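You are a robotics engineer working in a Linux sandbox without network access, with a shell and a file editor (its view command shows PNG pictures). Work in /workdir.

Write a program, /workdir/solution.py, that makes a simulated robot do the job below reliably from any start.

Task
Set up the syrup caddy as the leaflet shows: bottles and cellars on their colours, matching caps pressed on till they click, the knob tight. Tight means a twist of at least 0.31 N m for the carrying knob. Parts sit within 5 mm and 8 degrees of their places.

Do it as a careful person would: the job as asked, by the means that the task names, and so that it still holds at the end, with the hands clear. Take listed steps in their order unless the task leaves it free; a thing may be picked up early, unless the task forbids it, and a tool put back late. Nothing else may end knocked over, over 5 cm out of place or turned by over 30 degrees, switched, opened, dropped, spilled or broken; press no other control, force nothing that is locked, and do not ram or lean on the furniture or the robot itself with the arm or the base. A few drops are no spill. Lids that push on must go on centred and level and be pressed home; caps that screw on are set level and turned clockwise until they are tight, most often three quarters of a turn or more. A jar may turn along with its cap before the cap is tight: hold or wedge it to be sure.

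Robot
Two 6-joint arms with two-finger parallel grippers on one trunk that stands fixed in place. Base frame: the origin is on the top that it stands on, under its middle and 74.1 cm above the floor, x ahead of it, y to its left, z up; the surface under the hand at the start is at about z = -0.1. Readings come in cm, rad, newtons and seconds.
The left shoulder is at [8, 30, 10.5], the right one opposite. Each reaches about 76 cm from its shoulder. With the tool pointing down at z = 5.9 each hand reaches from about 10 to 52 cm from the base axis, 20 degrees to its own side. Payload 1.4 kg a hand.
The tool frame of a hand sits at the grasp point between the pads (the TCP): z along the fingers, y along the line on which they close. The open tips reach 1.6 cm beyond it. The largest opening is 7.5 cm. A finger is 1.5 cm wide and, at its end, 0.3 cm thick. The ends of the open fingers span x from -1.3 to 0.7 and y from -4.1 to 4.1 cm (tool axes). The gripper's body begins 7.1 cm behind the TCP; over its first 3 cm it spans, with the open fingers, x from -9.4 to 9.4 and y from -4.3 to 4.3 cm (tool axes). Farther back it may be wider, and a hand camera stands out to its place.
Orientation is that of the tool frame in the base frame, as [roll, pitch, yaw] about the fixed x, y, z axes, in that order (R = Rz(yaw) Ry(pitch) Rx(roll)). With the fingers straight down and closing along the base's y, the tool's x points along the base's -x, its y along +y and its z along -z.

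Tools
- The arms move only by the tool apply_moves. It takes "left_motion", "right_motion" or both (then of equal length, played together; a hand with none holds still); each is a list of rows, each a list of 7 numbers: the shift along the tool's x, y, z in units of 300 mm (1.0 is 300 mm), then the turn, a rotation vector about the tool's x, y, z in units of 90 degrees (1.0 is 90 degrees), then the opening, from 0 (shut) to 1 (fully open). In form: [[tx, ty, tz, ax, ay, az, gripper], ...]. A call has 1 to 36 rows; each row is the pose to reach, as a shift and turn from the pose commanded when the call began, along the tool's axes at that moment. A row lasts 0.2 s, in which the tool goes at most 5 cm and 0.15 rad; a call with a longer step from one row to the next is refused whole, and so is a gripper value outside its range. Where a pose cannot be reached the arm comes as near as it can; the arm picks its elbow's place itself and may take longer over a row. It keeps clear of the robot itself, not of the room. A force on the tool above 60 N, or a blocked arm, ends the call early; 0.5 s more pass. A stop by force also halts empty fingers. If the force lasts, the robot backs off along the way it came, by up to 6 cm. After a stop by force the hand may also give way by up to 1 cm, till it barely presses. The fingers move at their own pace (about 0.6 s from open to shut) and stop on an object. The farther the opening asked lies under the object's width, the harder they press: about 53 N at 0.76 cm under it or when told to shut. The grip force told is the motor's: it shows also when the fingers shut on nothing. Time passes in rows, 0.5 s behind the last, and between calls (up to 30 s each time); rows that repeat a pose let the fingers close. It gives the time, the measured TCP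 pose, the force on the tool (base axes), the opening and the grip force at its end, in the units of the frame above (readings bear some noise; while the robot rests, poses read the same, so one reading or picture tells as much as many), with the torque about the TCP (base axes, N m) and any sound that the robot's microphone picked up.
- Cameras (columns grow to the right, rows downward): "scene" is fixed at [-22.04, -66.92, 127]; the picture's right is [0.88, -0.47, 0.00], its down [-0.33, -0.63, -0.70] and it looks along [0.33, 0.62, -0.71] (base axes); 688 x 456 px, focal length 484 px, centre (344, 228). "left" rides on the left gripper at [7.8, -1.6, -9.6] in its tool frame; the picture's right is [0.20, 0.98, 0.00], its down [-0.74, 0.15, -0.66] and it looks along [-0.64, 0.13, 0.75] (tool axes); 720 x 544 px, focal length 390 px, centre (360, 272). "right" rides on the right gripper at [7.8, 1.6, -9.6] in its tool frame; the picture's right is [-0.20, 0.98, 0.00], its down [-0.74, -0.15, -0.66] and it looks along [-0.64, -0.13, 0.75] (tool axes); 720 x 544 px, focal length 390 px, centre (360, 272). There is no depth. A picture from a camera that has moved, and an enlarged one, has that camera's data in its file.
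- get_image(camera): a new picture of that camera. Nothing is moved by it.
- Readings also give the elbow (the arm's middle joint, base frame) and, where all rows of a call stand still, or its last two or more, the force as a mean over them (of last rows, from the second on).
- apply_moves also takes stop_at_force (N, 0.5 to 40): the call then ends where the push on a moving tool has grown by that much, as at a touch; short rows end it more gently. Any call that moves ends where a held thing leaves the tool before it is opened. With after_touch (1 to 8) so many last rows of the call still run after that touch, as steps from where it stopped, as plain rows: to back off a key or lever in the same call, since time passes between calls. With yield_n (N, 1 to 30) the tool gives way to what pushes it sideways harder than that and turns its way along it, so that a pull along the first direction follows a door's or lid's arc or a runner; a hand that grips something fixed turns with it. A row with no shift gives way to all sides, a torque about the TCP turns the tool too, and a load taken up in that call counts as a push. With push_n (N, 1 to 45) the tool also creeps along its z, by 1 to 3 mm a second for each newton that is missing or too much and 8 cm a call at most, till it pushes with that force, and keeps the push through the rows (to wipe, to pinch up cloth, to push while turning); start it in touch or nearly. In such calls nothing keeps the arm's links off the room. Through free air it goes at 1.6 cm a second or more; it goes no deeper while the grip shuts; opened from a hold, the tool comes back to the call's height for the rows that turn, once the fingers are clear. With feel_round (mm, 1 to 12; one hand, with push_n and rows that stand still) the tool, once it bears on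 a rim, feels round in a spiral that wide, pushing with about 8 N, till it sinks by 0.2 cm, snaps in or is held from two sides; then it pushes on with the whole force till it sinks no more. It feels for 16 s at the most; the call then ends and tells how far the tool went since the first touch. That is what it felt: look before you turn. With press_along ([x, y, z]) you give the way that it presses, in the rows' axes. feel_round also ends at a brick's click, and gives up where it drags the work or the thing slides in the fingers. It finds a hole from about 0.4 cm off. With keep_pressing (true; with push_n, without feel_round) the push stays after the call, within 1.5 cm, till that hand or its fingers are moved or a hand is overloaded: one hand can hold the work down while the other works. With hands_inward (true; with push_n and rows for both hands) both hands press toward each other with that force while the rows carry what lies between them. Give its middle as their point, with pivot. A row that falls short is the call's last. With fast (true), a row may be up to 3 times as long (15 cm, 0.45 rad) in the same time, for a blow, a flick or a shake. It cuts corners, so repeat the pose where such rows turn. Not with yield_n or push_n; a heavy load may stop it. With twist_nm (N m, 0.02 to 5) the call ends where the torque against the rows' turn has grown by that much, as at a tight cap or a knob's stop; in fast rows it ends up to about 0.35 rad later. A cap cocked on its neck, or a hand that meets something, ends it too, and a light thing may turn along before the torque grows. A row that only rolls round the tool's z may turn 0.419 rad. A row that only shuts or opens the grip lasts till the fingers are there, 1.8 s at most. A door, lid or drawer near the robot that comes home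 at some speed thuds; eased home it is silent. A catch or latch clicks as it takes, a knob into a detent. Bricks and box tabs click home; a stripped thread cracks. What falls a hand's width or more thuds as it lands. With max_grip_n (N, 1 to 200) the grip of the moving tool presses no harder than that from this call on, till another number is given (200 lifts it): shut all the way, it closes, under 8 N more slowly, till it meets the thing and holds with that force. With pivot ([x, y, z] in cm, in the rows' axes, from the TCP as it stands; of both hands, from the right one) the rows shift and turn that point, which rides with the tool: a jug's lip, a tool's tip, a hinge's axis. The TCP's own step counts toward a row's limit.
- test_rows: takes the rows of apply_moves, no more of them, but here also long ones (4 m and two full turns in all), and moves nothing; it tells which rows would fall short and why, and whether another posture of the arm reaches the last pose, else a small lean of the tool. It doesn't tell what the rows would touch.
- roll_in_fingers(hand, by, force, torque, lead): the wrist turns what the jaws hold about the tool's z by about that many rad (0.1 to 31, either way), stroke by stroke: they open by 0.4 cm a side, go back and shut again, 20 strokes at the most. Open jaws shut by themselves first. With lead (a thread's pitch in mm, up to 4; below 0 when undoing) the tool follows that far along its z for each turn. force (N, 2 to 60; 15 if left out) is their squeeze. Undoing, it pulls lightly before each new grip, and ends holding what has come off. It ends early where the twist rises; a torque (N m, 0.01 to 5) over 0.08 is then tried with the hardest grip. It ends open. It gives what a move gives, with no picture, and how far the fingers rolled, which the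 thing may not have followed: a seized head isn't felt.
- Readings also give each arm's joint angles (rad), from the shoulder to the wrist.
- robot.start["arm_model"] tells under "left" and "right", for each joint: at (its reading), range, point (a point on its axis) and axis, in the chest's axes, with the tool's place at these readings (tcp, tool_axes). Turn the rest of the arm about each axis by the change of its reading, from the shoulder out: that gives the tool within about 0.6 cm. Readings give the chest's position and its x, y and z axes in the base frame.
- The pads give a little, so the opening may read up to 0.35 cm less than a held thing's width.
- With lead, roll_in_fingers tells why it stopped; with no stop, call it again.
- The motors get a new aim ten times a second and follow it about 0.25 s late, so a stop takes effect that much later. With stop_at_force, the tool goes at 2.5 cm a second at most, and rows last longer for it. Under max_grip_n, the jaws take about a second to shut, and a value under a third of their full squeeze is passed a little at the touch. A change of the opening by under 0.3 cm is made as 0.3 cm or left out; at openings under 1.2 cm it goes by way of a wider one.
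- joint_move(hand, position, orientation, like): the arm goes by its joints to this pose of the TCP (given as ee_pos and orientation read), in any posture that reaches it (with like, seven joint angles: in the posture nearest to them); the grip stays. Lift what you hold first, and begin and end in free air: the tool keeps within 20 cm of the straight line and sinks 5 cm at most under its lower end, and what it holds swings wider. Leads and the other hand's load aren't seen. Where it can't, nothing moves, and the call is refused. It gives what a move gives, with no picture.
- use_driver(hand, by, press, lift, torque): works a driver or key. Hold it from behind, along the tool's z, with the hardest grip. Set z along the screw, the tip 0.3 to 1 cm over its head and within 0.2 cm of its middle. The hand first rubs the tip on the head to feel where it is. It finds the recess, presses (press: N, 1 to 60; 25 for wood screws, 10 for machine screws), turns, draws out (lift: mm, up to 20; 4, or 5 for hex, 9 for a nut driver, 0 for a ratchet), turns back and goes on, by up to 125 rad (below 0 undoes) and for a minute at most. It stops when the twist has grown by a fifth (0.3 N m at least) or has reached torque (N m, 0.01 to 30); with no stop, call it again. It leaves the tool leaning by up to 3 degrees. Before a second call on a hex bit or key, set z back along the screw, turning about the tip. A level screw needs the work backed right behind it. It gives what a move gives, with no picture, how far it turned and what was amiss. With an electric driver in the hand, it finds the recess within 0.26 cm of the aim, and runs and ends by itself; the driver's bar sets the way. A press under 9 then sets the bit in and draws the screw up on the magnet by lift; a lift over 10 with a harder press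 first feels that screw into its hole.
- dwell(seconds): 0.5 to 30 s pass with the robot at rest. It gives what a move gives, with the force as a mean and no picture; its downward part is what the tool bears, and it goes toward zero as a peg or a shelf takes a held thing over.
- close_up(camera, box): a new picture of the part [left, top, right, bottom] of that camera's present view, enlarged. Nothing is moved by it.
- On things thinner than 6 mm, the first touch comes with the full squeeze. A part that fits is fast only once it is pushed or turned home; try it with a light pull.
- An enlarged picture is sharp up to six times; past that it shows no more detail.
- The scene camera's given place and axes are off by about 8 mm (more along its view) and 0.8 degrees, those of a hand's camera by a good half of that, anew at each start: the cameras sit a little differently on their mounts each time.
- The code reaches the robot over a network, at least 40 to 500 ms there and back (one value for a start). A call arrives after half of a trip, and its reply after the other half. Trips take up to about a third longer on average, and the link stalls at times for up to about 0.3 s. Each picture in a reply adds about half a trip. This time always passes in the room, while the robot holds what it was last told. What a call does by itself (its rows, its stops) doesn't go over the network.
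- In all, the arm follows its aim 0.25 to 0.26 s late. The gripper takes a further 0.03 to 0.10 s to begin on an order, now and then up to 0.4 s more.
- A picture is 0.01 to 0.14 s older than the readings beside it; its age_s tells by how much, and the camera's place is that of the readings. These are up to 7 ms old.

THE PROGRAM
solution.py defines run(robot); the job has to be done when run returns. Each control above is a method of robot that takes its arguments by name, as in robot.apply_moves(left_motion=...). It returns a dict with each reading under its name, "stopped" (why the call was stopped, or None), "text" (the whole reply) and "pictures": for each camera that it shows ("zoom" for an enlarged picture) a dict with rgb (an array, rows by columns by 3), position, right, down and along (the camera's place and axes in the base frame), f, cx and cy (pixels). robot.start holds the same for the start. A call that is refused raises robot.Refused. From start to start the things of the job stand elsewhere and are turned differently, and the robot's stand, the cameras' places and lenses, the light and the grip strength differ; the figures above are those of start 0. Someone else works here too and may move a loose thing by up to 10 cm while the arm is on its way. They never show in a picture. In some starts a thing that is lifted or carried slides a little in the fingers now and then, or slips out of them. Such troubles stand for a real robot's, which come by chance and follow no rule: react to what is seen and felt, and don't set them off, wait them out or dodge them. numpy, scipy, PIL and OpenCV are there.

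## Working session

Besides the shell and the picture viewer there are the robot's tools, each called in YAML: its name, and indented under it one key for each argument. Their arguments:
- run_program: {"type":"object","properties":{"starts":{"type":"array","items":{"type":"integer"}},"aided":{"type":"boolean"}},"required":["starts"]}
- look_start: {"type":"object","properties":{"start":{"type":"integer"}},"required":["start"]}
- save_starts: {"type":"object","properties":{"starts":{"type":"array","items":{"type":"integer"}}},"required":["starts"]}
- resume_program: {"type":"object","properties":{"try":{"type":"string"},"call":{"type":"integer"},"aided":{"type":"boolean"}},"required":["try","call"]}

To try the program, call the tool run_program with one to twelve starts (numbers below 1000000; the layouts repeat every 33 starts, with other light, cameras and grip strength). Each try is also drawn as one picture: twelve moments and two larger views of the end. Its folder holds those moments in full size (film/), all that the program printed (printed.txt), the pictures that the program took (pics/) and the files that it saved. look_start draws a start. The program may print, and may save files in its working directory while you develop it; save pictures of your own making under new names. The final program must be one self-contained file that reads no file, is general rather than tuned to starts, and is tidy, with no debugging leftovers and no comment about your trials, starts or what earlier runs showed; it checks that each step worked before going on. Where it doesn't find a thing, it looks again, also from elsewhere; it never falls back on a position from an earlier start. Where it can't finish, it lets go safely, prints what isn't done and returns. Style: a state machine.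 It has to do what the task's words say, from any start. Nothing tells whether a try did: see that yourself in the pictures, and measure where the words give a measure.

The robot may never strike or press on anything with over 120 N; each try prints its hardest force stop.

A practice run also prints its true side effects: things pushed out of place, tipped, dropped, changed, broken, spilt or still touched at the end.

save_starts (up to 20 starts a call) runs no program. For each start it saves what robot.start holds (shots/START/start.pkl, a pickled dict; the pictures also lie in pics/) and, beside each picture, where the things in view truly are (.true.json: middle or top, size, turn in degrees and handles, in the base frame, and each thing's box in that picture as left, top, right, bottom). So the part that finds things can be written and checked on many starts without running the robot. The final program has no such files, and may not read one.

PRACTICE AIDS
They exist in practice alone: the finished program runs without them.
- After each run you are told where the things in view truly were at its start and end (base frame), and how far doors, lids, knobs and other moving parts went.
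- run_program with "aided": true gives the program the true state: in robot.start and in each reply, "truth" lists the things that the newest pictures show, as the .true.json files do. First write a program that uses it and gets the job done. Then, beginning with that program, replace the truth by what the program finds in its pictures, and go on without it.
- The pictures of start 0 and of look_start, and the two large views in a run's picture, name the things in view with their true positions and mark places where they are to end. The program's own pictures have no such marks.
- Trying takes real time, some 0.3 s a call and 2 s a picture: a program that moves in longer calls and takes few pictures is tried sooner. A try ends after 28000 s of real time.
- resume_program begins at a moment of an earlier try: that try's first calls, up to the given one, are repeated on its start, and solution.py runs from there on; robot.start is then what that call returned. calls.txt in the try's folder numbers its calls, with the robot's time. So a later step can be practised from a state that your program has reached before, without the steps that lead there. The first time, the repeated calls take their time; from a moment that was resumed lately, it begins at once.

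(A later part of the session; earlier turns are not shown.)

```bash
cd /workdir/dev; cat p4_scene.py p5_arm.py
```

```text
from p3_calib import *  # DEV


# --------------------------------------------------------------- the scene

class Thing:
    """One part of the caddy. Its landmark is None while it is held or not found."""

    def __init__(self, name, shape, rest=TRAY_FLOOR, unevenness=(0.03, 0.15)):
        self.name, self.shape, self.rest, self.unevenness = name, shape, rest, unevenness
        self.rim = TRAY_RIMS[not name.endswith(("cap", "bottle", "cellar"))]
        self.parts = [self]                         # the things that it is made of
        self.mark, self.held = None, False
        self.last_seen = None                       # where it was when it got lost
        self.placed, self.fastened = False, False   # on the caddy; screwed tight or clicked home there

    @property
    def pose(self):
        return self.mark.pose

    def rests_at(self, pose, shifted, turned, unevenness=None):
        """From now on it is expected at the pose, give or take so many cm and degrees on the level."""
        height, lean = unevenness or self.unevenness
        self.mark = Landmark(pose, level_spread(pose, (shifted, shifted, height), (lean, lean, turned)))
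        self.held = False

    def toppled(self):
        return lean_of(self.pose) > 45 * DEG

    def lying(self, lean=90):
        """Its pose when it has toppled so far, with its middle over the origin."""
        T = turn(0, lean * DEG) @ shift(*-self.shape.middle)
        return shift(z=-apply(T, self.shape.corners)[:, 2].min()) @ T

    def lose(self, pose):
        self.mark, self.held, self.placed, self.last_seen = None, False, False, pose


def make_things():
    """The caddy's base, its plate and the other parts, the easiest to tell apart first."""
    return ([Thing("caddy", caddy_shape(), BASE_HEIGHT, (0.02, 0.05)),
             Thing("guide plate", plate_shape(), TRAY_RIBS, (0.25, 2.0))]
            + [Thing(colour + " cap", cap_shape(colour)) for colour in PAINT]
            + [Thing(colour + " bottle", bottle_shape(colour)) for colour in PAINT]
            + [Thing("knob", knob_shape()), Thing("sign", sign_shape(), unevenness=(0.05, 2.0)),
               Thing("short spacer", spacer_shape(SHORT_SPACER)), Thing("long spacer", spacer_shape(LONG_SPACER)),
               Thing("black cellar", cellar_shape()), Thing("white cellar", cellar_shape())])


class Chart:
    """What several shots show on level planes over the table."""

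    STEP, CORNER, SIZE = 0.17, np.array([8.0, -66.0]), (330, 750)

    def __init__(self, shots):
        self.shots, self.maps = [(shot, shot.view.free(shot.own_hand())) for shot in shots], {}
        self.xy = np.moveaxis(np.indices(self.SIZE), 0, -1) * self.STEP + self.CORNER

    def blur(self, image, cm):
        return cv2.GaussianBlur(image, (0, 0), cm / self.STEP)

    def ring_response(self, image, r):
        """How well the image's edges run round each point at this radius."""
        dy, dx = np.gradient(self.blur(image, 0.7 * self.STEP), axis=(0, 1))
        power = (dx * dx + dy * dy).sum(-1) + (1.5 + 0.007 * image.sum(-1)) ** 2
        offset = np.arange(-int(r / self.STEP) - 2, int(r / self.STEP) + 3)
        place = offset[None] + 1j * offset[:, None]
        ring = np.exp(-(np.abs(place) - r / self.STEP) ** 2 / 0.8)
        ring = ring / ring.sum() * np.exp(2j * np.angle(place))
        return (cv2.filter2D((dx * dx - dy * dy).sum(-1) / power, -1, ring.real)
                + cv2.filter2D(2 * (dx * dy).sum(-1) / power, -1, ring.imag))

    def response(self, image, paint, r):
        if paint in PAINT:
            return has_paint(image, *PAINT[paint]).astype(np.float32)
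        if paint:
            grey = image.mean(-1)
            return np.clip(3 * (grey - self.blur(grey, 0.6)) / (grey + 30), 0, 1)
        return self.ring_response(image, r)

    def clue_map(self, clue):
        if clue not in self.maps:
            paint, r, z = clue
            total, weights = np.zeros((2,) + self.SIZE, np.float32)
            for shot, free in self.shots:
                camera = shot.camera()
                xy = self.xy + r * unit(camera[:2, 3] - self.xy) if paint and r else self.xy
                unturn = inverse(camera)
                points = xy @ unturn[:3, :2].T + unturn[:3, 2] * z + unturn[:3, 3]
                uv = shot.view.project(points).astype(np.float32)
                pixel = (points * points).sum(-1) / (shot.view.f * max(camera[2, 3] - z, 1.0))
                weight = cv2.remap(free, uv, None, cv2.INTER_LINEAR) * np.minimum(0.15 / pixel, 1) ** 2
                if weight.max() < 0.1:
                    continue
                part = ndimage.find_objects((weight > 0.03).astype(int))[0]
                image = shot.view.sample(uv[part])
                if min(image.shape[:2]) > 8:
                    total[part] += weight[part] * cv2.dilate(self.response(image, paint, r), np.ones((3, 3)))
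                    weights[part] += weight[part]
            mean = total / (weights + 0.15)
            if paint:
                mean = self.blur(mean ** 2, 0.2) - self.blur(mean ** 2, 2.0) if r else self.blur(mean ** 2, 0.7)
            self.maps[clue] = mean
        return self.maps[clue]

    def candidates(self, clues, symmetry, z, taken=(), count=8):
        """The most likely poses of a thing with these clues that stands at this height, outside the taken circles."""
        best, heading = np.full(self.SIZE, -1.0, np.float32), np.zeros(self.SIZE)
        for yaw in np.arange(0, max(symmetry, 0.01), 3 * DEG):
            score = 0
            for (paint, r, height), at in clues:
                row, column = apply(turn(2, yaw), at)[:2] / self.STEP
                score += cv2.warpAffine(self.clue_map((paint, r, round(z + height, 2))),
                                        np.array([[1, 0, -column], [0, 1, -row]]), self.SIZE[::-1])
            heading[score > best], best = yaw, np.maximum(best, score)
        poses = []
        for centre, radius in taken:
            best[np.linalg.norm(self.xy - centre, axis=-1) < radius] = -1
        for _ in range(count):
            k = np.unravel_index(best.argmax(), self.SIZE)
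            if best[k] > 0.12 * len(clues):
                poses.append(shift(*self.xy[k], z) @ turn(2, heading[k]))
            best[np.linalg.norm(self.xy - self.xy[k], axis=-1) < 1.5] = -1
        return poses


class Scene:
    """The things on the table, kept up to date from the shots."""

    GOOD = 0.55     # the share of a shape's edges that has to show

    def __init__(self, start):
        self.calibration = Calibration(start)
        things = make_things()
        self.things = {thing.name: thing for thing in things}
        self.caddy, self.plate = things[:2]
        self.caddy.placed, self.caddy.rim = True, None
        self.adrift = False     # the caddy, with all on it, is not where it was

    def resting(self):
        return [thing for thing in self.things.values() if thing.mark]

    def missing(self):
        return [thing for thing in self.things.values() if not thing.mark and not thing.held]

    def assembly(self):
        return [thing for thing in self.resting() if thing.placed]

    def whole(self):
        """The caddy and all on it, as one thing."""
        shape = Group([(thing.shape, inverse(self.caddy.pose) @ thing.pose) for thing in self.assembly()])
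        whole = Thing("caddy", shape, BASE_HEIGHT, self.caddy.unevenness)
        whole.parts = self.assembly()
        return whole

    def blockers(self, shot, skip=(), extra=()):
        unturn = inverse(shot.camera())
        return [shot.own_hand(), *extra] + [(thing.shape, unturn @ thing.pose, 0.12)
                                            for thing in self.resting() if thing not in skip]

    def unhidden(self, eye, points):
        """Which points are not behind any thing; points within a thing count as its own."""
        clear = np.ones(len(points), bool)
        for thing in self.resting():
            local = apply(inverse(thing.pose), np.vstack([points, eye]))
            clear &= ~thing.shape.hides(local[-1], local[:-1], 0.0) | (thing.shape.distance(local[:-1]) < 0.05)
        return clear

    def match(self, shot, thing, pose, covariance, reach, extra=()):
        """Fit a thing near a pose (in the table's frame); None if too little of it can show there."""
        view, shape = shot.view, thing.shape
        level, pose = inverse(pose) @ shift(*pose[:3, 3]), inverse(shot.camera()) @ pose
        distance = np.linalg.norm(apply(pose, shape.middle))
        if distance > 55 or not view.inside(view.project(apply(pose, shape.corners))).any():
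            return None
        blockers = self.blockers(shot, thing.parts, extra)
        if len(view.outline(shape, pose, blockers)) < 30:
            return None
        step = max(2.0 * distance / view.f, reach / 8)
        yaw = min(3 * np.sqrt(covariance[5, 5]), 0.2) if shape.symmetry else 0
        offsets = level @ grid(step, reach, reach, yaw=yaw, lever=shape.high[:2].max()) @ inverse(level)
        fit = view.locate(shape, pose, blockers, covariance, offsets, step)
        return fit if fit.seen >= 25 else None

    def follow(self, shot, extra=()):
        """Find the caddy and all on it as one body, so that its hidden parts keep up when it has slid; then each."""
        old, whole = self.caddy.pose, self.whole()
        stayed = self.match(shot, whole, old, spread(0.03, 0.1), 0.0, extra)
        slid = self.match(shot, whole, old, spread((0.6, 0.6, 0.05), (0.15, 0.15, 3)), 1.2, extra)
        trace("follow", *[f and (f.seen, round(float(f.quality), 2), to_vector(inverse(old) @ shot.camera() @ f.pose) / np.r_[1, 1, 1, DEG, DEG, DEG]) for f in (stayed, slid)])  # DEV
        if stayed and slid and slid.seen > 100 and slid.quality > max(0.5, stayed.quality):
            motion = upright(shot.camera() @ slid.pose, 0) @ inverse(upright(old, 0))
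            if np.linalg.norm(apply(motion @ old - old, whole.shape.corners), axis=1).max() > 0.3:
                trace("SLID")  # DEV
                self.unsettle(motion=motion)
        return self.observe(shot, self.assembly(), extra)

    def observe(self, shot, things=None, extra=()):
        """Find known things in a shot and learn from them; gives the fits of those that should show."""
        fits, accepted = {}, {}
        for thing in self.resting() if things is None else things:
            doubt = self.calibration.doubt(shot, thing.mark)
            reach = np.clip(2.5 * np.sqrt(doubt[0, 0] + doubt[1, 1]) + 0.2, 0.35, 1.5)
            fit = self.match(shot, thing, thing.pose, doubt + spread((0.15, 0.15, 0.02), 0.15), reach, extra)
            if fit is None:
                continue
            fits[thing] = fit
            if fit.quality > self.GOOD:
                expected = inverse(shot.camera()) @ thing.pose
                moved = np.linalg.norm((inverse(expected) @ fit.pose)[:2, 3]) > 0.2
                if moved and self.calibration.surprise(fit, expected, doubt) > 30:
                    trace("renewed", thing.name, (inverse(expected) @ fit.pose)[:3, 3], fit.quality)  # DEV
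                    if fit.quality < 0.7 or fit.seen < 50:
                        continue
                    thing.rests_at(thing.pose, 0.5, 3)
                accepted[thing.mark] = fit
        self.calibration.add(shot, accepted)
        return fits

    def review(self, fits, wanted=None):
        """Give up the places of things that should show in a shot and do not; True if all is as it was."""
        lost = [thing for thing, fit in fits.items() if not thing.placed
                and (fit.quality < 0.45 if thing is wanted else fit.quality < 0.3 and fit.seen > 60)]
        for thing in lost:
            thing.lose(thing.pose)
        members = [fit for thing, fit in fits.items() if thing.placed]
        seen = sum(fit.seen for fit in members)
        self.adrift |= seen > 120 and sum(fit.seen * fit.quality for fit in members) < 0.4 * seen
        trace("review", [(t.name, f.seen, round(float(f.quality), 2)) for t, f in fits.items() if f.quality < 0.6], seen, seen and sum(fit.seen * fit.quality for fit in members) / seen)  # DEV
        return not self.adrift and not lost

    def support(self, thing, pose, shots):
        """How well the shots bear out that the thing is at about this pose, and the pose they give."""
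        height, lean = thing.unevenness
        covariance = level_spread(pose, (0.5, 0.5, height + 0.15), (lean + 0.5, lean + 0.5, 3))
        fits = [(shot, self.match(shot, thing, pose, covariance, 0.6)) for shot in shots]
        fits = [(shot.camera() @ fit.pose, fit) for shot, fit in fits if fit]
        weights = np.array([fit.seen * fit.quality ** 3 for _, fit in fits])
        if weights.sum() < 1:
            return 0.0, pose
        mean = weights @ np.array([to_vector(inverse(pose) @ place) for place, _ in fits]) / weights.sum()
        score = weights.sum() / (sum(fit.seen * fit.quality ** 2 for _, fit in fits) + 10)
        if any(clue[0] in PAINT for clue, _ in thing.shape.clues):
            paint = np.concatenate([fit.paint for _, fit in fits])
            score *= min(1.0, 2.5 * paint.sum() / (len(paint) + 8))
        return score, pose @ from_vector(mean)

    def find(self, thing, chart):
        """Search the chart for a thing; gives its pose or None."""
        taken = [(other.pose[:2, 3], other.shape.high[:2].min() + min(thing.shape.high[1], 1.0))
                 for other in self.resting() if other not in thing.parts]
        shots = [shot for shot, _ in chart.shots]
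        results = [(0.0, None, 0.0)]
        for z in dict.fromkeys([thing.rest] if thing.last_seen is None else [thing.rest, TRAY_FLOOR, 0.0]):
            for pose in chart.candidates(thing.shape.clues, thing.shape.symmetry, z, taken):
                if results[-1][0] < 0.72:
                    results.append((*self.support(thing, pose, shots), z))
        trace("find", thing.name, [(round(float(r[0]), 2), r[1][:2, 3].round(1).tolist()) for r in results[1:]])  # DEV
        score, pose, z = max(results, key=lambda result: result[0])
        return upright(pose, z) if score > self.GOOD else None

    def find_toppled(self, thing, shots, radius):
        """Search the last shots for a part that lies within this radius of where it was."""
        tiles = [(x, y) for x, y in itertools.product(range(-24, 25, 8), repeat=2) if np.hypot(x, y) < radius]
        fits, results = [], []
        for shot, tile, yaw, lean in itertools.product(shots[-3:], tiles, range(0, 360, 15), thing.shape.leans):
            pose = shift(*thing.last_seen[:2, 3] + tile, TRAY_FLOOR) @ turn(2, yaw * DEG) @ thing.lying(lean)
            fit = self.match(shot, thing, pose, level_spread(pose, (9, 9, 0.4), (4, 4, 8)), 4.0)
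            if fit:
                fits.append((fit.quality * fit.seen / (fit.seen + 20), shot.camera() @ fit.pose))
        for _, pose in sorted(fits, key=lambda fit: -fit[0])[:15]:
            results.append(self.support(thing, self.support(thing, pose, shots)[1], shots))
        trace("toppled", thing.name, [(round(float(s), 2), p[:3, 3].round(1).tolist(), p[:3, 2].round(1).tolist()) for s, p in sorted(results, key=lambda r: -r[0])[:6]])  # DEV
        score, pose = max(results, key=lambda result: result[0], default=(0.0, None))
        if score > self.GOOD:
            thing.rests_at(pose, 0.4, 4, (0.4, 4))
            for shot in shots:
                self.observe(shot, [thing])

    def sight_caddy(self, shot):
        """Find the bare caddy in one shot, however poorly the arm is known, and learn from it."""
        caddy, view, camera = self.caddy, shot.view, shot.camera()
        best = Fit(None)
        for pose in Chart([shot]).candidates(caddy.shape.clues, 2 * np.pi, BASE_HEIGHT, count=3):
            fit = Fit(inverse(camera) @ pose)
            for reach in (22, 12, 5):
                fit = view.fit(caddy.shape, fit.pose, [shot.own_hand()], spread(3, 8), reach=reach)
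            best = fit if fit.seen >= 100 and fit.quality > best.quality else best
        trace("sight caddy", best.quality, best.seen)  # DEV
        if best.quality < 0.65 or lean_of(camera @ best.pose) > 15 * DEG:
            return False
        if not caddy.mark or self.calibration.surprise(best, inverse(camera) @ caddy.pose,
                                                       self.calibration.doubt(shot, caddy.mark)) > 30:
            trace("new caddy mark", (camera @ best.pose)[:3, 3])  # DEV
            caddy.rests_at(upright(camera @ best.pose, BASE_HEIGHT), 5, 15)
        self.calibration.add(shot, {caddy.mark: best})
        return True

    def find_assembly(self, shots):
        """Search the shots for the caddy with all that is on it."""
        pose = self.find(self.whole(), Chart(shots))
        self.adrift = pose is None
        if not self.adrift:
            trace("assembly", pose[:2, 3], yaw_of(pose) / DEG, true_of("caddy"))  # DEV
            self.unsettle(0.4, 3.0, pose @ inverse(upright(self.caddy.pose, BASE_HEIGHT)))
            for shot in shots:
                self.observe(shot, self.assembly())

    def find_load(self, shot, thing, pose):
        """Fit a held thing that was at this pose in the tool frame; it may have slid or swung between the pads."""
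        view, expected = shot.view, inverse(shot.model.eye()) @ pose
        firm = self.match(shot, thing, shot.camera() @ expected, spread(0.1, (0.7, 0.7, 1.5)), 0.4)
        if firm is None:
            return None
        pad = inverse(pose) @ shift(*PAD)
        loose = adjoint(pad) @ spread((0.6, 0.1, 0.8), (0.7, 8.0, 1.5)) @ adjoint(pad).T
        offsets = pad @ grid(0.15, x=1.2, z=1.5, pitch=16 * DEG, lever=thing.shape.reach) @ inverse(pad)
        slid = view.locate(thing.shape, expected, self.blockers(shot), loose, offsets, 0.15)
        trace("in hand", *[(f.seen, round(float(f.quality), 2), to_vector(inverse(expected @ pad) @ f.pose @ pad) / np.r_[1, 1, 1, DEG, DEG, DEG]) for f in (firm, slid)], true_of(thing.name))  # DEV
        return slid if slid.seen > 0.6 * firm.seen and slid.quality > max(firm.quality + 0.08, self.GOOD) else firm

    def brightness(self, thing, shots):
        """How light the near side of a cellar looks."""
        levels = []
        for shot in shots:
            camera = shot.camera()
            bearing = np.arctan2(*(camera[:2, 3] - thing.pose[:2, 3])[::-1])
            side = [(1.55 * np.cos(bearing + a), 1.55 * np.sin(bearing + a), z)
                    for a in (-0.6, -0.3, 0, 0.3, 0.6) for z in (1.5, 2.5, 3.5, 4.5)]
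            points = apply(inverse(camera), thing.pose[:3, 3] + side)
            points = points[shot.view.visible(points, self.blockers(shot, [thing]))]
            if len(points):
                levels.extend(shot.view.sample(shot.view.project(points)[None])[0].mean(1))
        return np.median(levels) if levels else np.nan

    def search_table(self, things, shots):
        """Search the shots for things that are not known, and learn from those that are found."""
        chart, found = Chart(shots), []
        for thing in things:
            pose = self.find(thing, chart)
            if pose is not None:
                thing.rests_at(pose, 0.4, 3, None if thing.last_seen is None else (0.3, thing.unevenness[1] + 0.5))
                found.append(thing)
        dark, light = self.things["black cellar"], self.things["white cellar"]
        if (dark in found or light in found) and all(cellar.mark and not cellar.placed for cellar in (dark, light)):
            if self.brightness(dark, shots) > self.brightness(light, shots):
                dark.mark, light.mark = light.mark, dark.mark
            trace("cellars", [self.brightness(t, shots) for t in (dark, light) if t.mark])  # DEV
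        for shot in shots:
            self.observe(shot, found)

    def unsettle(self, shifted=0.12, turned=1.0, motion=np.eye(4)):
        """The caddy was touched: it and all on it may have moved a little, or by this motion."""
        for thing in self.assembly():
            thing.rests_at(motion @ thing.pose, shifted, turned, None if thing is self.caddy else (0.05, 0.5))
from p4_scene import *  # DEV


# ---------------------------------------------------------------- the arms

class Trouble(Exception):
    """A step did not work; the job looks at the table again and goes on from what it finds."""


class Moved(Trouble):
    """Something is no longer where it was seen."""


class Arm:
    """Moves one arm by its joint angles, and knows what it holds."""

    ROW_UNITS = np.r_[[30.0] * 3, [np.pi / 2] * 3]
    STIFFNESS = np.array([80.0, 80.0, 80.0, 10.0, 10.0, 10.0])  # N m per rad
    MOST_LAG = 0.37                                             # a joint that trails its aim by more is blocked
    SIDESTEP = np.array([0.6, 0, 0, 0, 0.8, 0.8]) * DEG         # takes up the friction of the level joints

    def __init__(self, robot, hand, model):
        self.robot, self.hand, self.model, self.chain = robot, hand, model, model.chain
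        self.reply = robot.start
        self.aim, self.astray = self.joints(), True     # the joint angles commanded; whether they are only a guess
        self.opening = FULL_OPENING
        self.load, self.load_pose = None, None          # the thing in the fingers, and its pose in the tool frame
        self.news = ""                                  # all that the robot has told since the last part was taken

    def joints(self):
        return self.chain.solve(read_pose(self.reply, self.hand))

    def lag(self):
        return self.aim - self.joints()

    def tool(self):
        return self.model.tool(self.joints(), self.lag())

    def width(self):
        return self.reply[self.hand + "_gripper_width"]

    def force(self): return np.array(self.reply[self.hand + "_force"])  # DEV
    def twist(self):
        """The torque (N m) with which a clockwise turn about the vertical is resisted."""
        return self.reply[self.hand + "_ft_torque"][2]

    def clicked(self):
        return "snap" in self.news or "click" in self.news

    def dropped(self):
        return "left the tool" in self.news

    def shoot(self):
        picture = self.robot.get_image(camera=self.hand)["pictures"][self.hand]
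        keep(self, picture)  # DEV
        return Shot(picture, self.model, self.aim, self.width())

    def play(self, path, **options):
        """Command these joint angles, a row each; gives the reason if the robot ended the motion early."""
        path = self.chain.within(path, 0.003)
        while len(path):
            moves = to_vector(inverse(self.chain.forward(self.aim)) @ self.chain.forward(path[:36]))
            count = np.argmax(np.r_[np.linalg.norm(moves[:, 3:], axis=1) > 2.7, True])
            rows = np.c_[moves[:count] / self.ROW_UNITS, np.full(count, self.opening / FULL_OPENING)]
            self.reply = self.robot.apply_moves(**{self.hand + "_motion": rows.tolist()}, **options)
            heard(self)  # DEV
            self.news += self.reply["text"]
            if self.reply["stopped"] or "out of reach" in self.reply["text"]:
                self.aim, self.astray = self.joints(), True
                return self.reply["stopped"] or "the %s arm fell short" % self.hand
            self.aim, path = path[count - 1], path[count:]
        return None

    def rows(self, nodes, pace):
        """Rows from the present aim through the nodes, at most pace cm a row, easing in and out."""
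        nodes = np.vstack([self.aim, nodes])
        at = np.linspace(0, len(nodes) - 1, 8 * len(nodes) - 7)
        dense = np.array([np.interp(at, np.arange(len(nodes)), joint) for joint in nodes.T]).T
        poses = self.chain.forward(dense)
        moves = to_vector(inverse(poses[:-1]) @ poses[1:])
        length = np.maximum(np.linalg.norm(moves[:, :3], axis=1), 30 * np.linalg.norm(moves[:, 3:], axis=1)) + 1e-6
        gone = np.cumsum(length) - length / 2
        pace = np.minimum(np.repeat(np.broadcast_to(pace, len(nodes) - 1), 8), 4.0)
        rows = np.r_[0, np.cumsum(length / np.minimum(pace, np.sqrt(0.1 + 2 * np.minimum(gone, length.sum() - gone))))]
        ticks = np.linspace(0, rows[-1], int(rows[-1]) + 2)[1:]
        return np.array([np.interp(ticks, rows, joint) for joint in dense.T]).T

    def move(self, nodes, pace):
        stop = self.play(self.rows(nodes, pace))
        if stop:
            raise Trouble(stop)

    def line(self, T, start, end):
        """The joint angles along a vertical line, from so far above T to so far above it."""
        return self.model.joints_for(shift(z=np.linspace(start, end, int(abs(end - start)) + 2)) @ T)

    def pressing(self, path, force):
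        """The aims at which the soft joints follow the path while the pads press down with this force.

        Near the arm's foot they press a little outwards too, which keeps the aim clear of it."""
        nudged = np.asarray(path)[:, None] + np.vstack([np.zeros(6), 1e-4 * np.eye(6)])
        x, y, z = np.moveaxis(apply(self.chain.forward(nudged), PAD) - self.chain.foot, -1, 0)
        metres = (np.hypot(x, y) * np.interp(np.hypot(x, y)[:, :1], (11, 19), (0.2, 0)) - z) / 100
        return path + force * (metres[:, 1:] - metres[:, :1]) / 1e-4 / self.STIFFNESS

    def restate_aim(self):
        """After a stop the robot's aim is not known exactly: give it anew, in free air."""
        q = self.chain.within(self.joints(), 0.03)
        T = self.chain.forward(q)
        self.reply = self.robot.joint_move(hand=self.hand, position=T[:3, 3].tolist(),
                                           orientation=Rotation.from_matrix(T[:3, :3]).as_euler("xyz").tolist(),
                                           like=self.reply[self.hand + "_joint angles"])
        heard(self)  # DEV
        self.aim, self.astray = q, False

    def miss(self, T, point):
        return apply(self.tool(), point) - apply(T, point)

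    def settle(self, T, point, tolerance, tries=5):
        """Come down to T, always the same way, till the point on the tool is where it should be on the level."""
        path, lag = self.line(T, 0.7, 0), np.zeros(6)
        for k in range(tries):
            miss = self.miss(T, point)
            trace("   settle", miss, self.lag() / DEG)  # DEV
            if np.hypot(*miss[:2]) < tolerance and abs(miss[2]) < 0.2:
                break
            if k and np.linalg.norm(miss) > 1.2:
                raise Trouble("something is in the %s hand's way" % self.hand)
            lag += (np.clip(self.lag(), -0.1, 0.1) - lag) / max(k, 1)
            self.move(np.vstack([path[0] + self.SIDESTEP, path[-1]]) + lag, (0.7, 0.3))

    def open(self, opening):
        self.opening, self.load = min(opening, FULL_OPENING), None
        self.play([self.aim])

    def grip(self, width, force):
        self.opening = max(width - 1.0, 0.0)
        self.play([self.aim] * 3, max_grip_n=force)
```

```bash
cd /workdir/dev; cat p6_plan.py
```

```text
from p5_arm import *  # DEV


# ---------------------------------------------------------------- planning

class Step:
    """One part of the leaflet: its seat in the frame of the part that takes it, and how it gets there."""

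    def __init__(self, name, mate, seat, gates, play, grips, slide=0.0, finish=None):
        self.name, self.mate, self.seat = name, mate, shift(*seat)
        # The heights over the seat at which it meets its mate, and at which it has only so much play.
        self.mouth, self.gate, self.play = gates[0] - seat[2], gates[-1] - seat[2], play
        self.grips = grips      # height and width of each way to hold it, and the side if that matters
        self.slide = slide      # how far it may slide down the post by itself
        self.finish = finish    # how it is fastened on its seat: "screw" or "press"


POST = (POST_TOP, POST_SHOULDER)
SYRUPS = ("green", "blue", "red", "yellow")
STEPS = [
    Step("short spacer", "caddy", (0, 0, 0), POST, 0.06, [(1.6, 2.6), (2.1, 2.6)], slide=7.0),
    Step("guide plate", "caddy", (0, 0, SHORT_SPACER), POST, 0.04, [(2.0, 2.6)], slide=4.0),
    *[Step(colour + " cellar", "guide plate", (*SPOTS[colour], -SHORT_SPACER), [PLATE_THICKNESS], 0.12,
           [(4.9, 3.0), (6.6, 2.85)]) for colour in ("black", "white")],
    Step("long spacer", "caddy", (0, 0, SHORT_SPACER + PLATE_HUB), POST, 0.06, [(4.5, 2.6)], slide=2.0),
    Step("knob", "caddy", (0, 0, KNOB_SEAT), [POST_TOP], 0.06, [(2.7, 3.6)], finish="screw"),
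    *[Step(colour + " bottle", "guide plate", (*SPOTS[colour], -SHORT_SPACER), [PLATE_THICKNESS], 0.1,
           [(6.0, 4.6), (9.1, 2.95)]) for colour in SYRUPS],
    *[Step(colour + " cap", colour + " bottle", (0, 0, CAP_SEAT), [BOTTLE_HEIGHT], 0.08,
           [(1.2, 3.8), (1.6, 3.8)], finish="press") for colour in SYRUPS],
    Step("sign", "caddy", (0, SLOT_Y, 0), [SLOT_TOP], 0.08, [(6.2, 0.4, 0), (6.9, 0.4, 0), (6.2, 6.0, 90)]),
]

HOVER = 1.0         # how far over its first gate a part is lined up
SLACK = 1.5         # how much wider than a part the fingers open
STROKE = 60 * DEG   # how far the knob is turned with one grip
SIGN_LEAN = 7 * DEG


def grip_pose(height, yaw, tilt, short):
    """The tool in the frame of a thing that it holds at this height, with the pads so far short of its axis."""
    return shift(-short * np.cos(yaw), -short * np.sin(yaw), height) @ hand_turn(yaw, tilt) @ shift(*-PAD)


class Grasp:
    """How an arm takes a part and sets it in: the tool's poses in the part's frame and in its seat's."""

    def __init__(self, score, arm=None, width=None, taking=None, setting=None, clear=None, slide=None):
        self.score, self.arm, self.width, self.taking, self.setting = score, arm, width, taking, setting
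        self.clear = clear      # the rise that takes the open fingers clear of the part
        self.slide = slide      # the height over the seat at which the fingers have to let go
        self.relay = None       # where the part is to be set down on the way, for another grasp


def capsule(a, b, radius):
    """An obstacle round a stretch: the corners of its box, and a function for the distance from it."""
    return np.minimum(a, b) - radius, np.maximum(a, b) + radius, lambda points: from_stretch(points, a, b) - radius


def column(pose, radius, top):
    """The room round a pose where a thing may be. It counts as a narrow gap, so that an arm can get out of it."""
    def distance(points):
        away = np.maximum(np.linalg.norm(points[:, :2] - pose[:2, 3], axis=1) - radius, points[:, 2] - top)
        return np.maximum(away, 0.94 + 0.06 * away)

    return np.r_[pose[:2, 3] - radius, 0], np.r_[pose[:2, 3] + radius, top], distance


def outside(edges, points):
    """How far the points lie outside a convex outline on the table."""
    return (points[:, :2] @ edges[:, :2].T + edges[:, 2]).max(1)


def body(shape, pose):
    """A shape as an obstacle."""
    corners = apply(pose, shape.corners)
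    return corners.min(0), corners.max(0), lambda points: shape.distance(apply(inverse(pose), points))


class Planner:
    """Finds postures and paths that keep clear of the things, the other arm and what stands round them."""

    FAR = 4.0       # clearances beyond this are all alike

    def __init__(self, scene, arms, start):
        self.scene, self.arms = scene, arms
        self.random = np.random.default_rng(0)
        self.views = {arm: View(start["pictures"][arm.hand]) for arm in arms}
        # Until the table is surveyed the hands stay high and near: planes, with the allowed side positive.
        self.walls = np.array([(0, 0, 1, -16.5), (-1, 0, 0, 42), (0, -1, 0, 46), (0, 1, 0, 48)], float)
        self.footprints = collections.defaultdict(list)     # where things have stood, by the rim of their tray
        self.stands = collections.defaultdict(list)         # the poses in which round parts stood there
        self.trays, self.bare = {}, []                      # the trays' outlines; other points of the ground
        self.yard = None                                    # the outline round the arms' feet and all the things
        self.parked = {}                                    # the posture in which each arm waits
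        self.barred = {arm: [] for arm in arms}             # postures at which an arm was stopped on its way
        self.failed = collections.defaultdict(list)         # for each step, the grasps that ran into trouble

    def fence(self):
        """Keep to the room over the things: the leaflet stands behind them, and anything may lie beside them."""
        for thing in self.scene.resting():
            corners = apply(thing.pose, thing.shape.corners)
            strayed = not thing.placed and (thing.pose[2, 3] < TRAY_FLOOR / 2 or thing.toppled())
            rim = None if thing.placed or strayed else thing.rim
            self.footprints[rim].extend(corners[:, :2])
            if strayed:
                self.bare.append(np.r_[corners[:, :2].mean(0), corners[:, 2].min()])
            elif rim and not thing.shape.symmetry and not self.trays:
                self.stands[rim].append(upright(thing.pose, TRAY_FLOOR))
        everything = np.vstack(list(self.footprints.values()))
        behind = [np.r_[-x, -y, 0.36, 2.5 - offset] / 1.06 for x, y, offset in ConvexHull(everything).equations if x > 0.8]
        self.walls = np.array(behind + [(0, -1, 0, max(46, everything[:, 1].max() + 14)),
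                                        (0, 1, 0, max(48, 16 - everything[:, 1].min()))])
        self.trays = {rim: ConvexHull(points).equations for rim, points in self.footprints.items() if rim}
        self.yard = ConvexHull(np.vstack([everything] + [arm.chain.foot[:2] for arm in self.arms])).equations

    def ground(self, points):
        """How high the ground may be: a tray's floor among its things, its rim round them, cloths farther out."""
        if self.yard is None:
            return 0.0
        heights = [np.interp(outside(edges, points), (0.1, 0.7, 5, 12), (TRAY_FLOOR, rim, rim, 5))
                   for rim, edges in self.trays.items()]
        heights += [np.interp(np.hypot(*(points - spot).T[:2]), (5, 13), (spot[2], 5)) for spot in self.bare]
        return np.min(heights + [np.interp(outside(self.yard, points), (0, 7), (max(TRAY_RIMS), 5))], 0)

    def obstacles(self, ignore):
        """The walls, the ground and the things; a thing that is not where it was may be anywhere near there."""
        far = np.full(3, 999)
        found = [(-far, far, lambda points: (self.walls[:, :3] @ points.T + self.walls[:, 3:]).min(0)),
                 (-far, np.r_[far[:2], 3], lambda points: points[:, 2] - self.ground(points) + 0.6)]
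        found += [body(thing.shape, thing.pose) for thing in self.scene.resting() if thing is not ignore]
        found += [column(thing.last_seen, 10 + thing.shape.high[0], thing.shape.high[2] + 1.5)
                  for thing in self.scene.missing() if thing.last_seen is not None]
        return found + [column(thing.pose, 10 + thing.shape.high[0], thing.shape.high[2] + thing.pose[2, 3])
                        for thing in self.scene.assembly() if self.scene.adrift]

    def robot_parts(self, arm, parked):
        """The trunk, the arms' feet and the other arm, each with the berth that the robot gives it."""
        found = [capsule((0, 0, 0), (-20, 0, 50), 5.3), capsule((0, 0, 0), (0, 0, 0), 7.3)]
        for other in self.arms:
            foot = other.chain.foot
            found += [capsule(foot + (0, -9, 0.3), foot + (0, 9, 0.3), 5.1),
                      capsule(foot, foot + 9 * UP, 5.0 if other is arm else 7.0)]
            if other is not arm:
                *joints, tool = other.chain.frames(self.parked[other] if parked else other.aim)
                at = [frame[:3, 3] for frame in joints] + list(apply(tool, [(-3.5, 0, -6), (8.6, 0, -10.5)]))
                found += [capsule(at[0], at[1], 10.5), capsule(at[1], at[2], 10.0), capsule(at[2], at[3], 8.0),
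                          capsule(at[3], at[5], 5.5), capsule(at[4], at[4], 11.0)]
        return found

    def hand(self, arm, opening, spacing):
        """Spheres (x, y, z, radius) in the tool frame that cover the hand with its motor, camera and load."""
        skin = hand_shape(round(opening or max(arm.width(), arm.opening), 1)).skin(spacing)
        if arm.load and not opening:
            skin = np.vstack([skin, apply(arm.load_pose, arm.load.shape.skin(spacing))])
        camera = apply(arm.model.mount, (0, 0, -1.1))
        return np.vstack([np.linspace((-4.4, 0, -10, 2.9), (-4.4, 0, -17.5, 2.9), 4), np.r_[camera, 1.9],
                          np.linspace((-1.5, 0, -12, 1), np.r_[camera, 1], 6), np.c_[skin, np.zeros(len(skin))]])

    def gaps(self, frames, hand, obstacles):
        """The least gaps between the obstacles and the forearm and hand."""
        elbow, pitch, centre = (frame[:, :3, 3] for frame in frames[1:4])
        points = np.hstack([apply(frames[4], hand[:, :3]), np.linspace(pitch, elbow, 6, False, axis=1),
                            np.linspace(centre, pitch, 2, False, axis=1)])
        radii, gaps = np.r_[hand[:, 3], np.full(8, 3.8)], np.full(len(points), self.FAR)
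        planar = points.swapaxes(1, 2).copy()
        lows, highs = planar - (radii + self.FAR), planar + (radii + self.FAR)
        low, high = lows.min(2), highs.max(2)
        for lowest, highest, distance in obstacles:
            poses = np.flatnonzero(((low < highest) & (high > lowest)).all(1))
            near = ((lows[poses] < highest[:, None]) & (highs[poses] > lowest[:, None])).all(1)
            if near.any():
                away = np.full(near.shape, np.inf)
                away[near] = distance(points[poses][near])
                gaps[poses] = np.minimum(gaps[poses], (away - radii).min(1))
        return gaps

    def own_gaps(self, arm, q, opening=None):
        """The least gaps to the robot itself, which goes by its readings."""
        frames, hand = arm.chain.frames(q), self.hand(arm, opening, 3.0)
        upper_arm = from_stretch(apply(frames[4], hand[:, :3]), frames[0][:, None, :3, 3], frames[1][:, None, :3, 3])
        return np.min([self.gaps(frames, hand, self.robot_parts(arm, parked=bool(opening))),
                       (upper_arm - hand[:, 3]).min(1) - 4.4]
                      + [0.25 * np.linalg.norm((q - barred) * JOINT_LEVERS, axis=1) for barred in self.barred[arm]], 0)

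    def clearance(self, arm, q, opening=None, ignore=None):
        """The least gap round the arm at each of these joint angles.

        With an opening given, it is for a later time, when the hand is empty and the other arm is parked."""
        hand, obstacles = self.hand(arm, opening, 1.1), self.obstacles(ignore)
        gaps = [np.minimum(self.gaps(arm.model.frames(batch), hand, obstacles), self.own_gaps(arm, batch, opening))
                for batch in np.array_split(np.reshape(q, (-1, 6)), np.size(q) // 900 + 1)]
        return np.concatenate(gaps).reshape(np.shape(q)[:-1])

    def rise(self, arm, height, pace=1.5):
        """Go straight up, as far as the joints and the robot's body allow; gives the reason if it was stopped."""
        path = arm.line(arm.model.tool(arm.aim), 0, height)
        path = path + arm.aim - path[0]
        room = np.c_[arm.model.room(path), self.own_gaps(arm, path) - 0.5]
        allowed = np.cumprod((room[1:] > np.minimum(room[0], 0)).all(1)).sum()
        return arm.play(arm.rows(path[:allowed + 1], pace))

    def route(self, arm, goal):
        """Joint angles from the arm's aim to the goal, and the clearance at each; None if there is no way."""
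        nodes, checked = np.array([arm.aim, goal]), {}
        ends = self.clearance(arm, nodes)
        ends = np.minimum(0.8 * ends, ends - 0.1)

        def free(path, gaps, berth):
            away = np.linalg.norm((path[:, None] - nodes[:2]) * JOINT_LEVERS, axis=-1)
            return gaps >= np.minimum((ends + 0.02 * berth ** 2 * away).min(1), berth)

        def climb(q, berth):
            for _ in range(10):
                steps = arm.chain.within(q + 3.0 * unit(self.random.normal(size=(40, 6))) / JOINT_LEVERS, 0.08)
                gaps = self.clearance(arm, steps)
                q = steps[np.where(free(steps, gaps - 0.2, berth), 9 + arm.chain.forward(steps)[:, 2, 3], gaps).argmax()]
                yield q

        vias = np.vstack([arm.line(arm.model.tool(q), 0, 19)[4::4] for q in nodes])
        for count, berth in ((40, 2.0), (160, 2.0), (400, 1.7), (800, 1.4), (900, 1.0)):
            vias = arm.chain.within(vias, 0.08)
            nodes = np.vstack([nodes, vias[free(vias, self.clearance(arm, vias), berth)]])
            lengths = np.linalg.norm((nodes[:, None] - nodes) * JOINT_LEVERS, axis=-1)
            costs = 3 + lengths + lengths ** 2 * len(nodes) / 2000   # among many nodes, short legs are the safer bet
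            for leg, result in checked.items():
                costs[leg] *= free(*result, berth).all()
            while len(checked) < 15 + count / 3:
                before = dijkstra(costs, indices=0, return_predecessors=True)[1]
                order = [1]
                while before[order[0]] >= 0:
                    order.insert(0, before[order[0]])
                legs = list(zip(order, order[1:]))
                if not legs:
                    break
                leg = max(set(legs) - set(checked), key=lambda leg: lengths[leg], default=None)
                if leg is None:
                    return [np.concatenate(part) for part in zip(*[checked[leg] for leg in legs])]
                path = np.linspace(*nodes[list(leg)], int(lengths[leg] / 1.5) + 2)[1:]
                checked[leg] = path, self.clearance(arm, path)
                costs[leg] *= free(*checked[leg], berth).all()
            postures = arm.aim + self.random.uniform(-0.5, 1.5, (count, 1)).clip(0, 1) * (goal - arm.aim)
            nudges = shift(*self.random.normal((0, 0, 6), 6, (count, 3)).T * self.random.uniform(0.3, 1.3, count))
            vias = arm.chain.solve(nudges @ arm.chain.forward(postures)) + self.random.normal(0, 0.04, (count, 6))
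            vias = np.vstack([vias, *climb(arm.aim, berth - 0.3), *climb(goal, berth - 0.3)])
        return None

    def try_travel(self, arm, goal):
        """Go to the goal if there is a way. An arm that is stopped backs off, and shuns that posture from then on."""
        start, route = arm.aim, self.route(arm, goal)
        if not route:
            return False
        path, gaps = route
        stop = arm.play(arm.rows(path, np.clip(1.3 * ndimage.minimum_filter1d(gaps, 3), 1.0, 4.0)))
        if stop and not (arm.load and arm.dropped()):
            self.barred[arm].append(arm.aim)
            gone = np.linalg.norm((path - arm.aim) * JOINT_LEVERS, axis=1).argmin()
            arm.play(arm.rows(np.vstack([start, path[:gone]])[:-6:-1], 1.0))
        if stop:
            raise Trouble(stop)
        return True

    def travel(self, arm, goal):
        if not self.try_travel(arm, goal):
            raise Trouble("there is no free way for the %s arm" % arm.hand)

    def park(self, arm):
        """Draw the arm back and swing it out of the other one's way."""
        outward = np.sign(arm.chain.foot[1]) * np.linspace(50, -20, 8) * DEG
        poses = shift(*arm.chain.foot) @ turn(2, outward) @ shift(19, 0, 23) @ hand_turn(0, 25 * DEG)
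        postures = arm.chain.solve(poses)
        self.parked[arm] = postures[np.minimum(self.clearance(arm, postures), 2.5).argmax()]
        if np.abs(self.parked[arm] - arm.aim).max() > 0.1:
            self.travel(arm, self.parked[arm])
        if arm.astray:
            arm.restate_aim()

    def sight(self, arm, cameras, points, distance):
        """How well each camera pose shows each point, as far as the hand leaves the view free."""
        view, local = self.views[arm], apply(inverse(cameras), points)
        free = view.free((hand_shape(round(arm.width(), 1)), inverse(arm.model.eye()), 0.4))
        uv = np.clip(view.project(local), 0, view.size - 1).astype(int)
        shown = free[uv[..., 1], uv[..., 0]] * view.inside(uv, 15)
        away = np.linalg.norm(local, axis=-1)
        steep = (cameras[:, None, 2, 3] - points[:, 2]) / away
        return shown * np.minimum(distance / away, 1) ** 2 * np.clip(steep / 0.7, 0, 1) ** 2

    def look(self, arm, points, weights, distance, earlier=()):
        """Take a shot of as much of the points as can be, from another side than the earlier shots."""
        postures = self.random.uniform((-1.9, -1.2, 0.5, 0.6, -1.0, -1.9), (1.9, 1.0, 2.6, 1.45, 1.0, 1.9), (90000, 6))
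        tools = arm.chain.forward(postures + arm.model.errors[:6])
        within = ((tools[:, :, 3] @ self.walls.T).min(1) > 3.5) & (np.abs(tools[:, 2, 3] - 19) < 11)
        postures, cameras = postures[within], tools[within] @ arm.model.mount
        merit = 1 - 0.0012 * np.linalg.norm((postures - arm.aim) * JOINT_LEVERS, axis=1)
        for shot in earlier:
            apart = (cameras - shot.camera()) ** 2
            merit *= 1 - 0.35 * (np.exp(-apart[:, :, 3].sum(1) / 200) + np.exp(-apart[:, :, :3].sum((1, 2)) / 2))
        some = points[self.random.choice(len(points), 24, p=weights / weights.sum())]
        order = np.argsort(-merit * self.sight(arm, cameras, some, distance).sum(1))[:300]
        order = order[(self.clearance(arm, postures[order]) > 2.2) & (arm.model.room(postures[order]) > 0.03)][:25]
        cameras = arm.model.tool(postures[order]) @ arm.model.eye()
        scores = [merit[k] * (sight * self.scene.unhidden(camera[:3, 3], points)) @ weights
                  for k, camera, sight in zip(order, cameras, self.sight(arm, cameras, points, distance))]
        for k in np.argsort(scores)[::-1][:3]:
            if scores[k] > 0 and self.try_travel(arm, postures[order[k]]):
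                return arm.shoot()
        raise Trouble("the %s hand's camera cannot get a view" % arm.hand)

    def rate(self, arm, poses, heights, opening, thing):
        """How well the open hand can stand at each height over each pose."""
        q = arm.model.joints_for(shift(z=heights) @ poses[..., None, :, :])
        room = arm.model.room(q)
        gaps, usable = np.full(room.shape, -9.0), room.min(-1) > 0.02
        if usable.any():
            gaps[usable] = self.clearance(arm, q[usable], opening, thing)
        return (np.interp(gaps, (-9, 0.2, 0.3, 0.7, 1.5), (-99, -10, -2, -0.4, 0)) + 3 * np.minimum(room - 0.12, 0)
                - 0.3 * np.abs(q[..., 4]) - 0.04 * np.abs(q[..., 5]))

    def firmness(self, arm, poses, opening):
        """How well the soft arm can press down at each pose, for which it has to aim far beyond it."""
        q, score = arm.model.joints_for(poses).reshape(-1, 6), 0
        for force in (20, 32, 45):
            aims = arm.pressing(q, force)
            spare = np.min([self.own_gaps(arm, aims, opening) / 20, arm.chain.room(aims) + 0.04,
                            arm.MOST_LAG - np.abs(aims - q).max(1)], 0)
            score += np.interp(spare, (0.0, 0.06), (-1.3, 0))
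        return score.reshape(poses.shape[:-2])

    def screened(self, arm, poses, point):
        """How much the things on the caddy stand between the hand's camera, at each pose, and a point."""
        cameras = apply(poses, arm.model.mount[:3, 3])[..., None, :]
        sight = point + np.linspace(0.15, 0.8, 8)[:, None] * (cameras - point)
        gaps = [thing.shape.distance(apply(inverse(thing.pose), sight)) for thing in self.scene.assembly()]
        return np.interp(np.min(gaps, (0, -1)), (0, 1.5), (0.8, 0))

    def grasp(self, step, thing, seat):
        """The best way to take a thing and set it on this seat."""
        best = Grasp(-99)
        tilts, short, rock = np.arange(-40, 54, 4) * DEG, 0.0, 0.0
        awkward = np.interp(tilts / DEG, (-40, -12, -4, 10, 52), (3.0, 1.5, 0.25, 0.0, 0.75))
        if thing.toppled():     # a flat part is taken with the very tips; a round one rocks upright by itself
            tilts = np.outer((-1, 1), np.arange(-27, 29, 5) * DEG + (lean_of(thing.pose) + lean_of(seat)) / 2).ravel()
            short, awkward = max(1.0 - thing.shape.high[1], 0), 0 * tilts
            rock = np.sign(tilts) * 10 * DEG * seat[2, 2] * (not thing.shape.symmetry)
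        symmetry = 2 * np.pi if thing.placed else thing.shape.symmetry
        for (rank, (height, width, *side)), arm in itertools.product(enumerate(step.grips), self.arms):
            if best.score > -0.5 * rank:
                break
            yaws = (side[0] + np.array([0, 180]) if side else np.arange(0, 360, 7.5)) * DEG
            grips = grip_pose(height, yaws, tilts[:, None], short)
            sets = grip_pose(height, yaws, (tilts - rock)[:, None], short)
            clear = thing.shape.high[2] - height + 2.0
            heights = np.linspace(0, step.mouth + HOVER, int(step.mouth / 1.5) + 3)
            taking = self.rate(arm, thing.pose @ grips, np.linspace(0, clear, 4), width + SLACK, thing).min(-1)
            if taking.max() < max(best.score, -9):
                continue
            setting = self.rate(arm, seat @ sets, heights, width + SLACK, thing)
            setting = np.minimum.accumulate(setting[..., ::-1], -1)[..., ::-1] - 0.08 * heights
            setting = setting[..., heights <= step.slide]
            slides, setting = heights[setting.argmax(-1)], setting.max(-1)
            if step.finish == "screw":
                setting = np.min([np.roll(setting, k, 1) for k in range(round(STROKE / yaws[1]) + 1)], 0)
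            if step.finish == "press":
                setting += self.firmness(arm, seat @ grips, width) * (1.0 if thing.placed else 0.3)
            if step.seat[:2, 3].any() and not thing.placed:
                lined_up = shift(z=heights[-1]) @ seat
                setting -= self.screened(arm, lined_up @ grips, apply(lined_up, thing.shape.middle))
            for failed in self.failed[step.name]:
                taking -= 0.7 * (failed.arm is arm) * np.exp(-((grips - failed.taking) ** 2).sum((2, 3)) / 0.4)
                setting -= 0.7 * (failed.arm is arm) * np.exp(-((grips - failed.setting) ** 2).sum((2, 3)) / 0.4)
            scores = taking[:, :, None] + setting[:, None, :] - awkward[:, None, None] - 0.5 * rank
            if symmetry:
                scores -= 99 * (np.abs(wrap(yaws[:, None] - yaws, symmetry)) > 0.01)
            t, a, b = np.unravel_index(scores.argmax(), scores.shape)
            if scores[t, a, b] > best.score:
                best = Grasp(scores[t, a, b], arm, width, grips[t, a], sets[t, b], clear, slides[t, b])
                best.note = '%s rank %d score %.2f tilt %d take %.2f set %.2f slide %.1f' % (arm.hand, rank, best.score, round(tilts[t] / DEG), taking[t, a], setting[t, b], slides[t, b])  # DEV
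        return best

    def fits(self, thing, pose):
        """Whether a part has room at this pose, on its tray's floor or on the bare table well away from the trays."""
        corners = apply(pose, thing.shape.skin(1.1))
        away = {rim: outside(edges, corners) for rim, edges in self.trays.items()}
        level = away[thing.rim].max() < 0.3 if corners[:, 2].min() > TRAY_FLOOR / 2 else np.min([*away.values()]) > 6
        return level and all(other.shape.distance(apply(inverse(other.pose), corners)).min() > 1.2
                             for other in self.scene.resting() if other is not thing)

    def free_spots(self, thing):
        """Places to stand a part: where others stood on its tray, and on the table in front of the caddy."""
        table = np.array(list(itertools.product(np.arange(17, 45, 3), np.arange(-40, 41, 4), [0.0])))
        away = np.min([outside(edges, table) for edges in self.trays.values()], 0)
        merit = np.minimum(away, 12) - 0.4 * np.linalg.norm(table - self.scene.caddy.pose[:3, 3] + (15, 0, 0), axis=1)
        spots = [shift(*table[k]) for k in np.argsort(-merit) if outside(self.yard, table[[k]]) < 0]
        spots = list(itertools.islice((spot for spot in spots if self.fits(thing, spot)), 4))
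        self.bare += [spot[:3, 3] for spot in spots]
        return [pose for pose in self.stands[thing.rim] if self.fits(thing, pose)] + spots

    def relay(self, step, thing, spot):
        """The best way to take a thing and set it down at this pose."""
        if not self.fits(thing, spot):
            return Grasp(-99)
        grips = step.grips[-1:] if thing.shape.symmetry else step.grips[:1] if thing.toppled() else step.grips
        grasp = self.grasp(Step(step.name, None, (0, 0, 0), [1.0], 0.0, grips), thing, spot)
        grasp.relay = spot
        return grasp

    def ways(self, thing):
        """The poses by which a part may go on, None being its seat. One that has toppled is first stood up."""
        if not thing.toppled():
            yield [None]
        if thing.toppled():
            spots = self.free_spots(thing)
            yield from ([spot @ turn(2, yaw * DEG)] for spot in spots for yaw in (90, 0)[:1 + bool(thing.shape.symmetry)])
            for spot, yaw in itertools.product(spots, (270, 225, 315, 180, 0)):
                yield [spot @ turn(2, yaw * DEG) @ thing.lying(), spot @ turn(2, yaw * DEG)]
        elif not thing.placed and not thing.shape.symmetry:
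            yield from ([spot, None] for spot in self.free_spots(thing))

    def plan(self, step, thing):
        """The first grasp of a good way for a part."""
        seat = thing.pose if thing.placed else self.scene.things[step.mate].pose @ step.seat
        best, mark = Grasp(-7), thing.mark
        for stops in self.ways(thing):
            grasps = []
            for stop in stops:
                grasps.append(self.grasp(step, thing, seat) if stop is None else self.relay(step, thing, stop))
                grasps[0].score = min(grasps[0].score, grasps[-1].score - 1.5 * (len(stops) - 1))
                if stop is None or grasps[0].score < best.score:
                    break
                thing.rests_at(stop, 0.1, 1)
            best, thing.mark = max(best, grasps[0], key=lambda grasp: grasp.score), mark
            if best.score > -3:
                break
        if not best.arm:
            raise Trouble("no hand can take the %s to its place" % thing.name)
        return best
```

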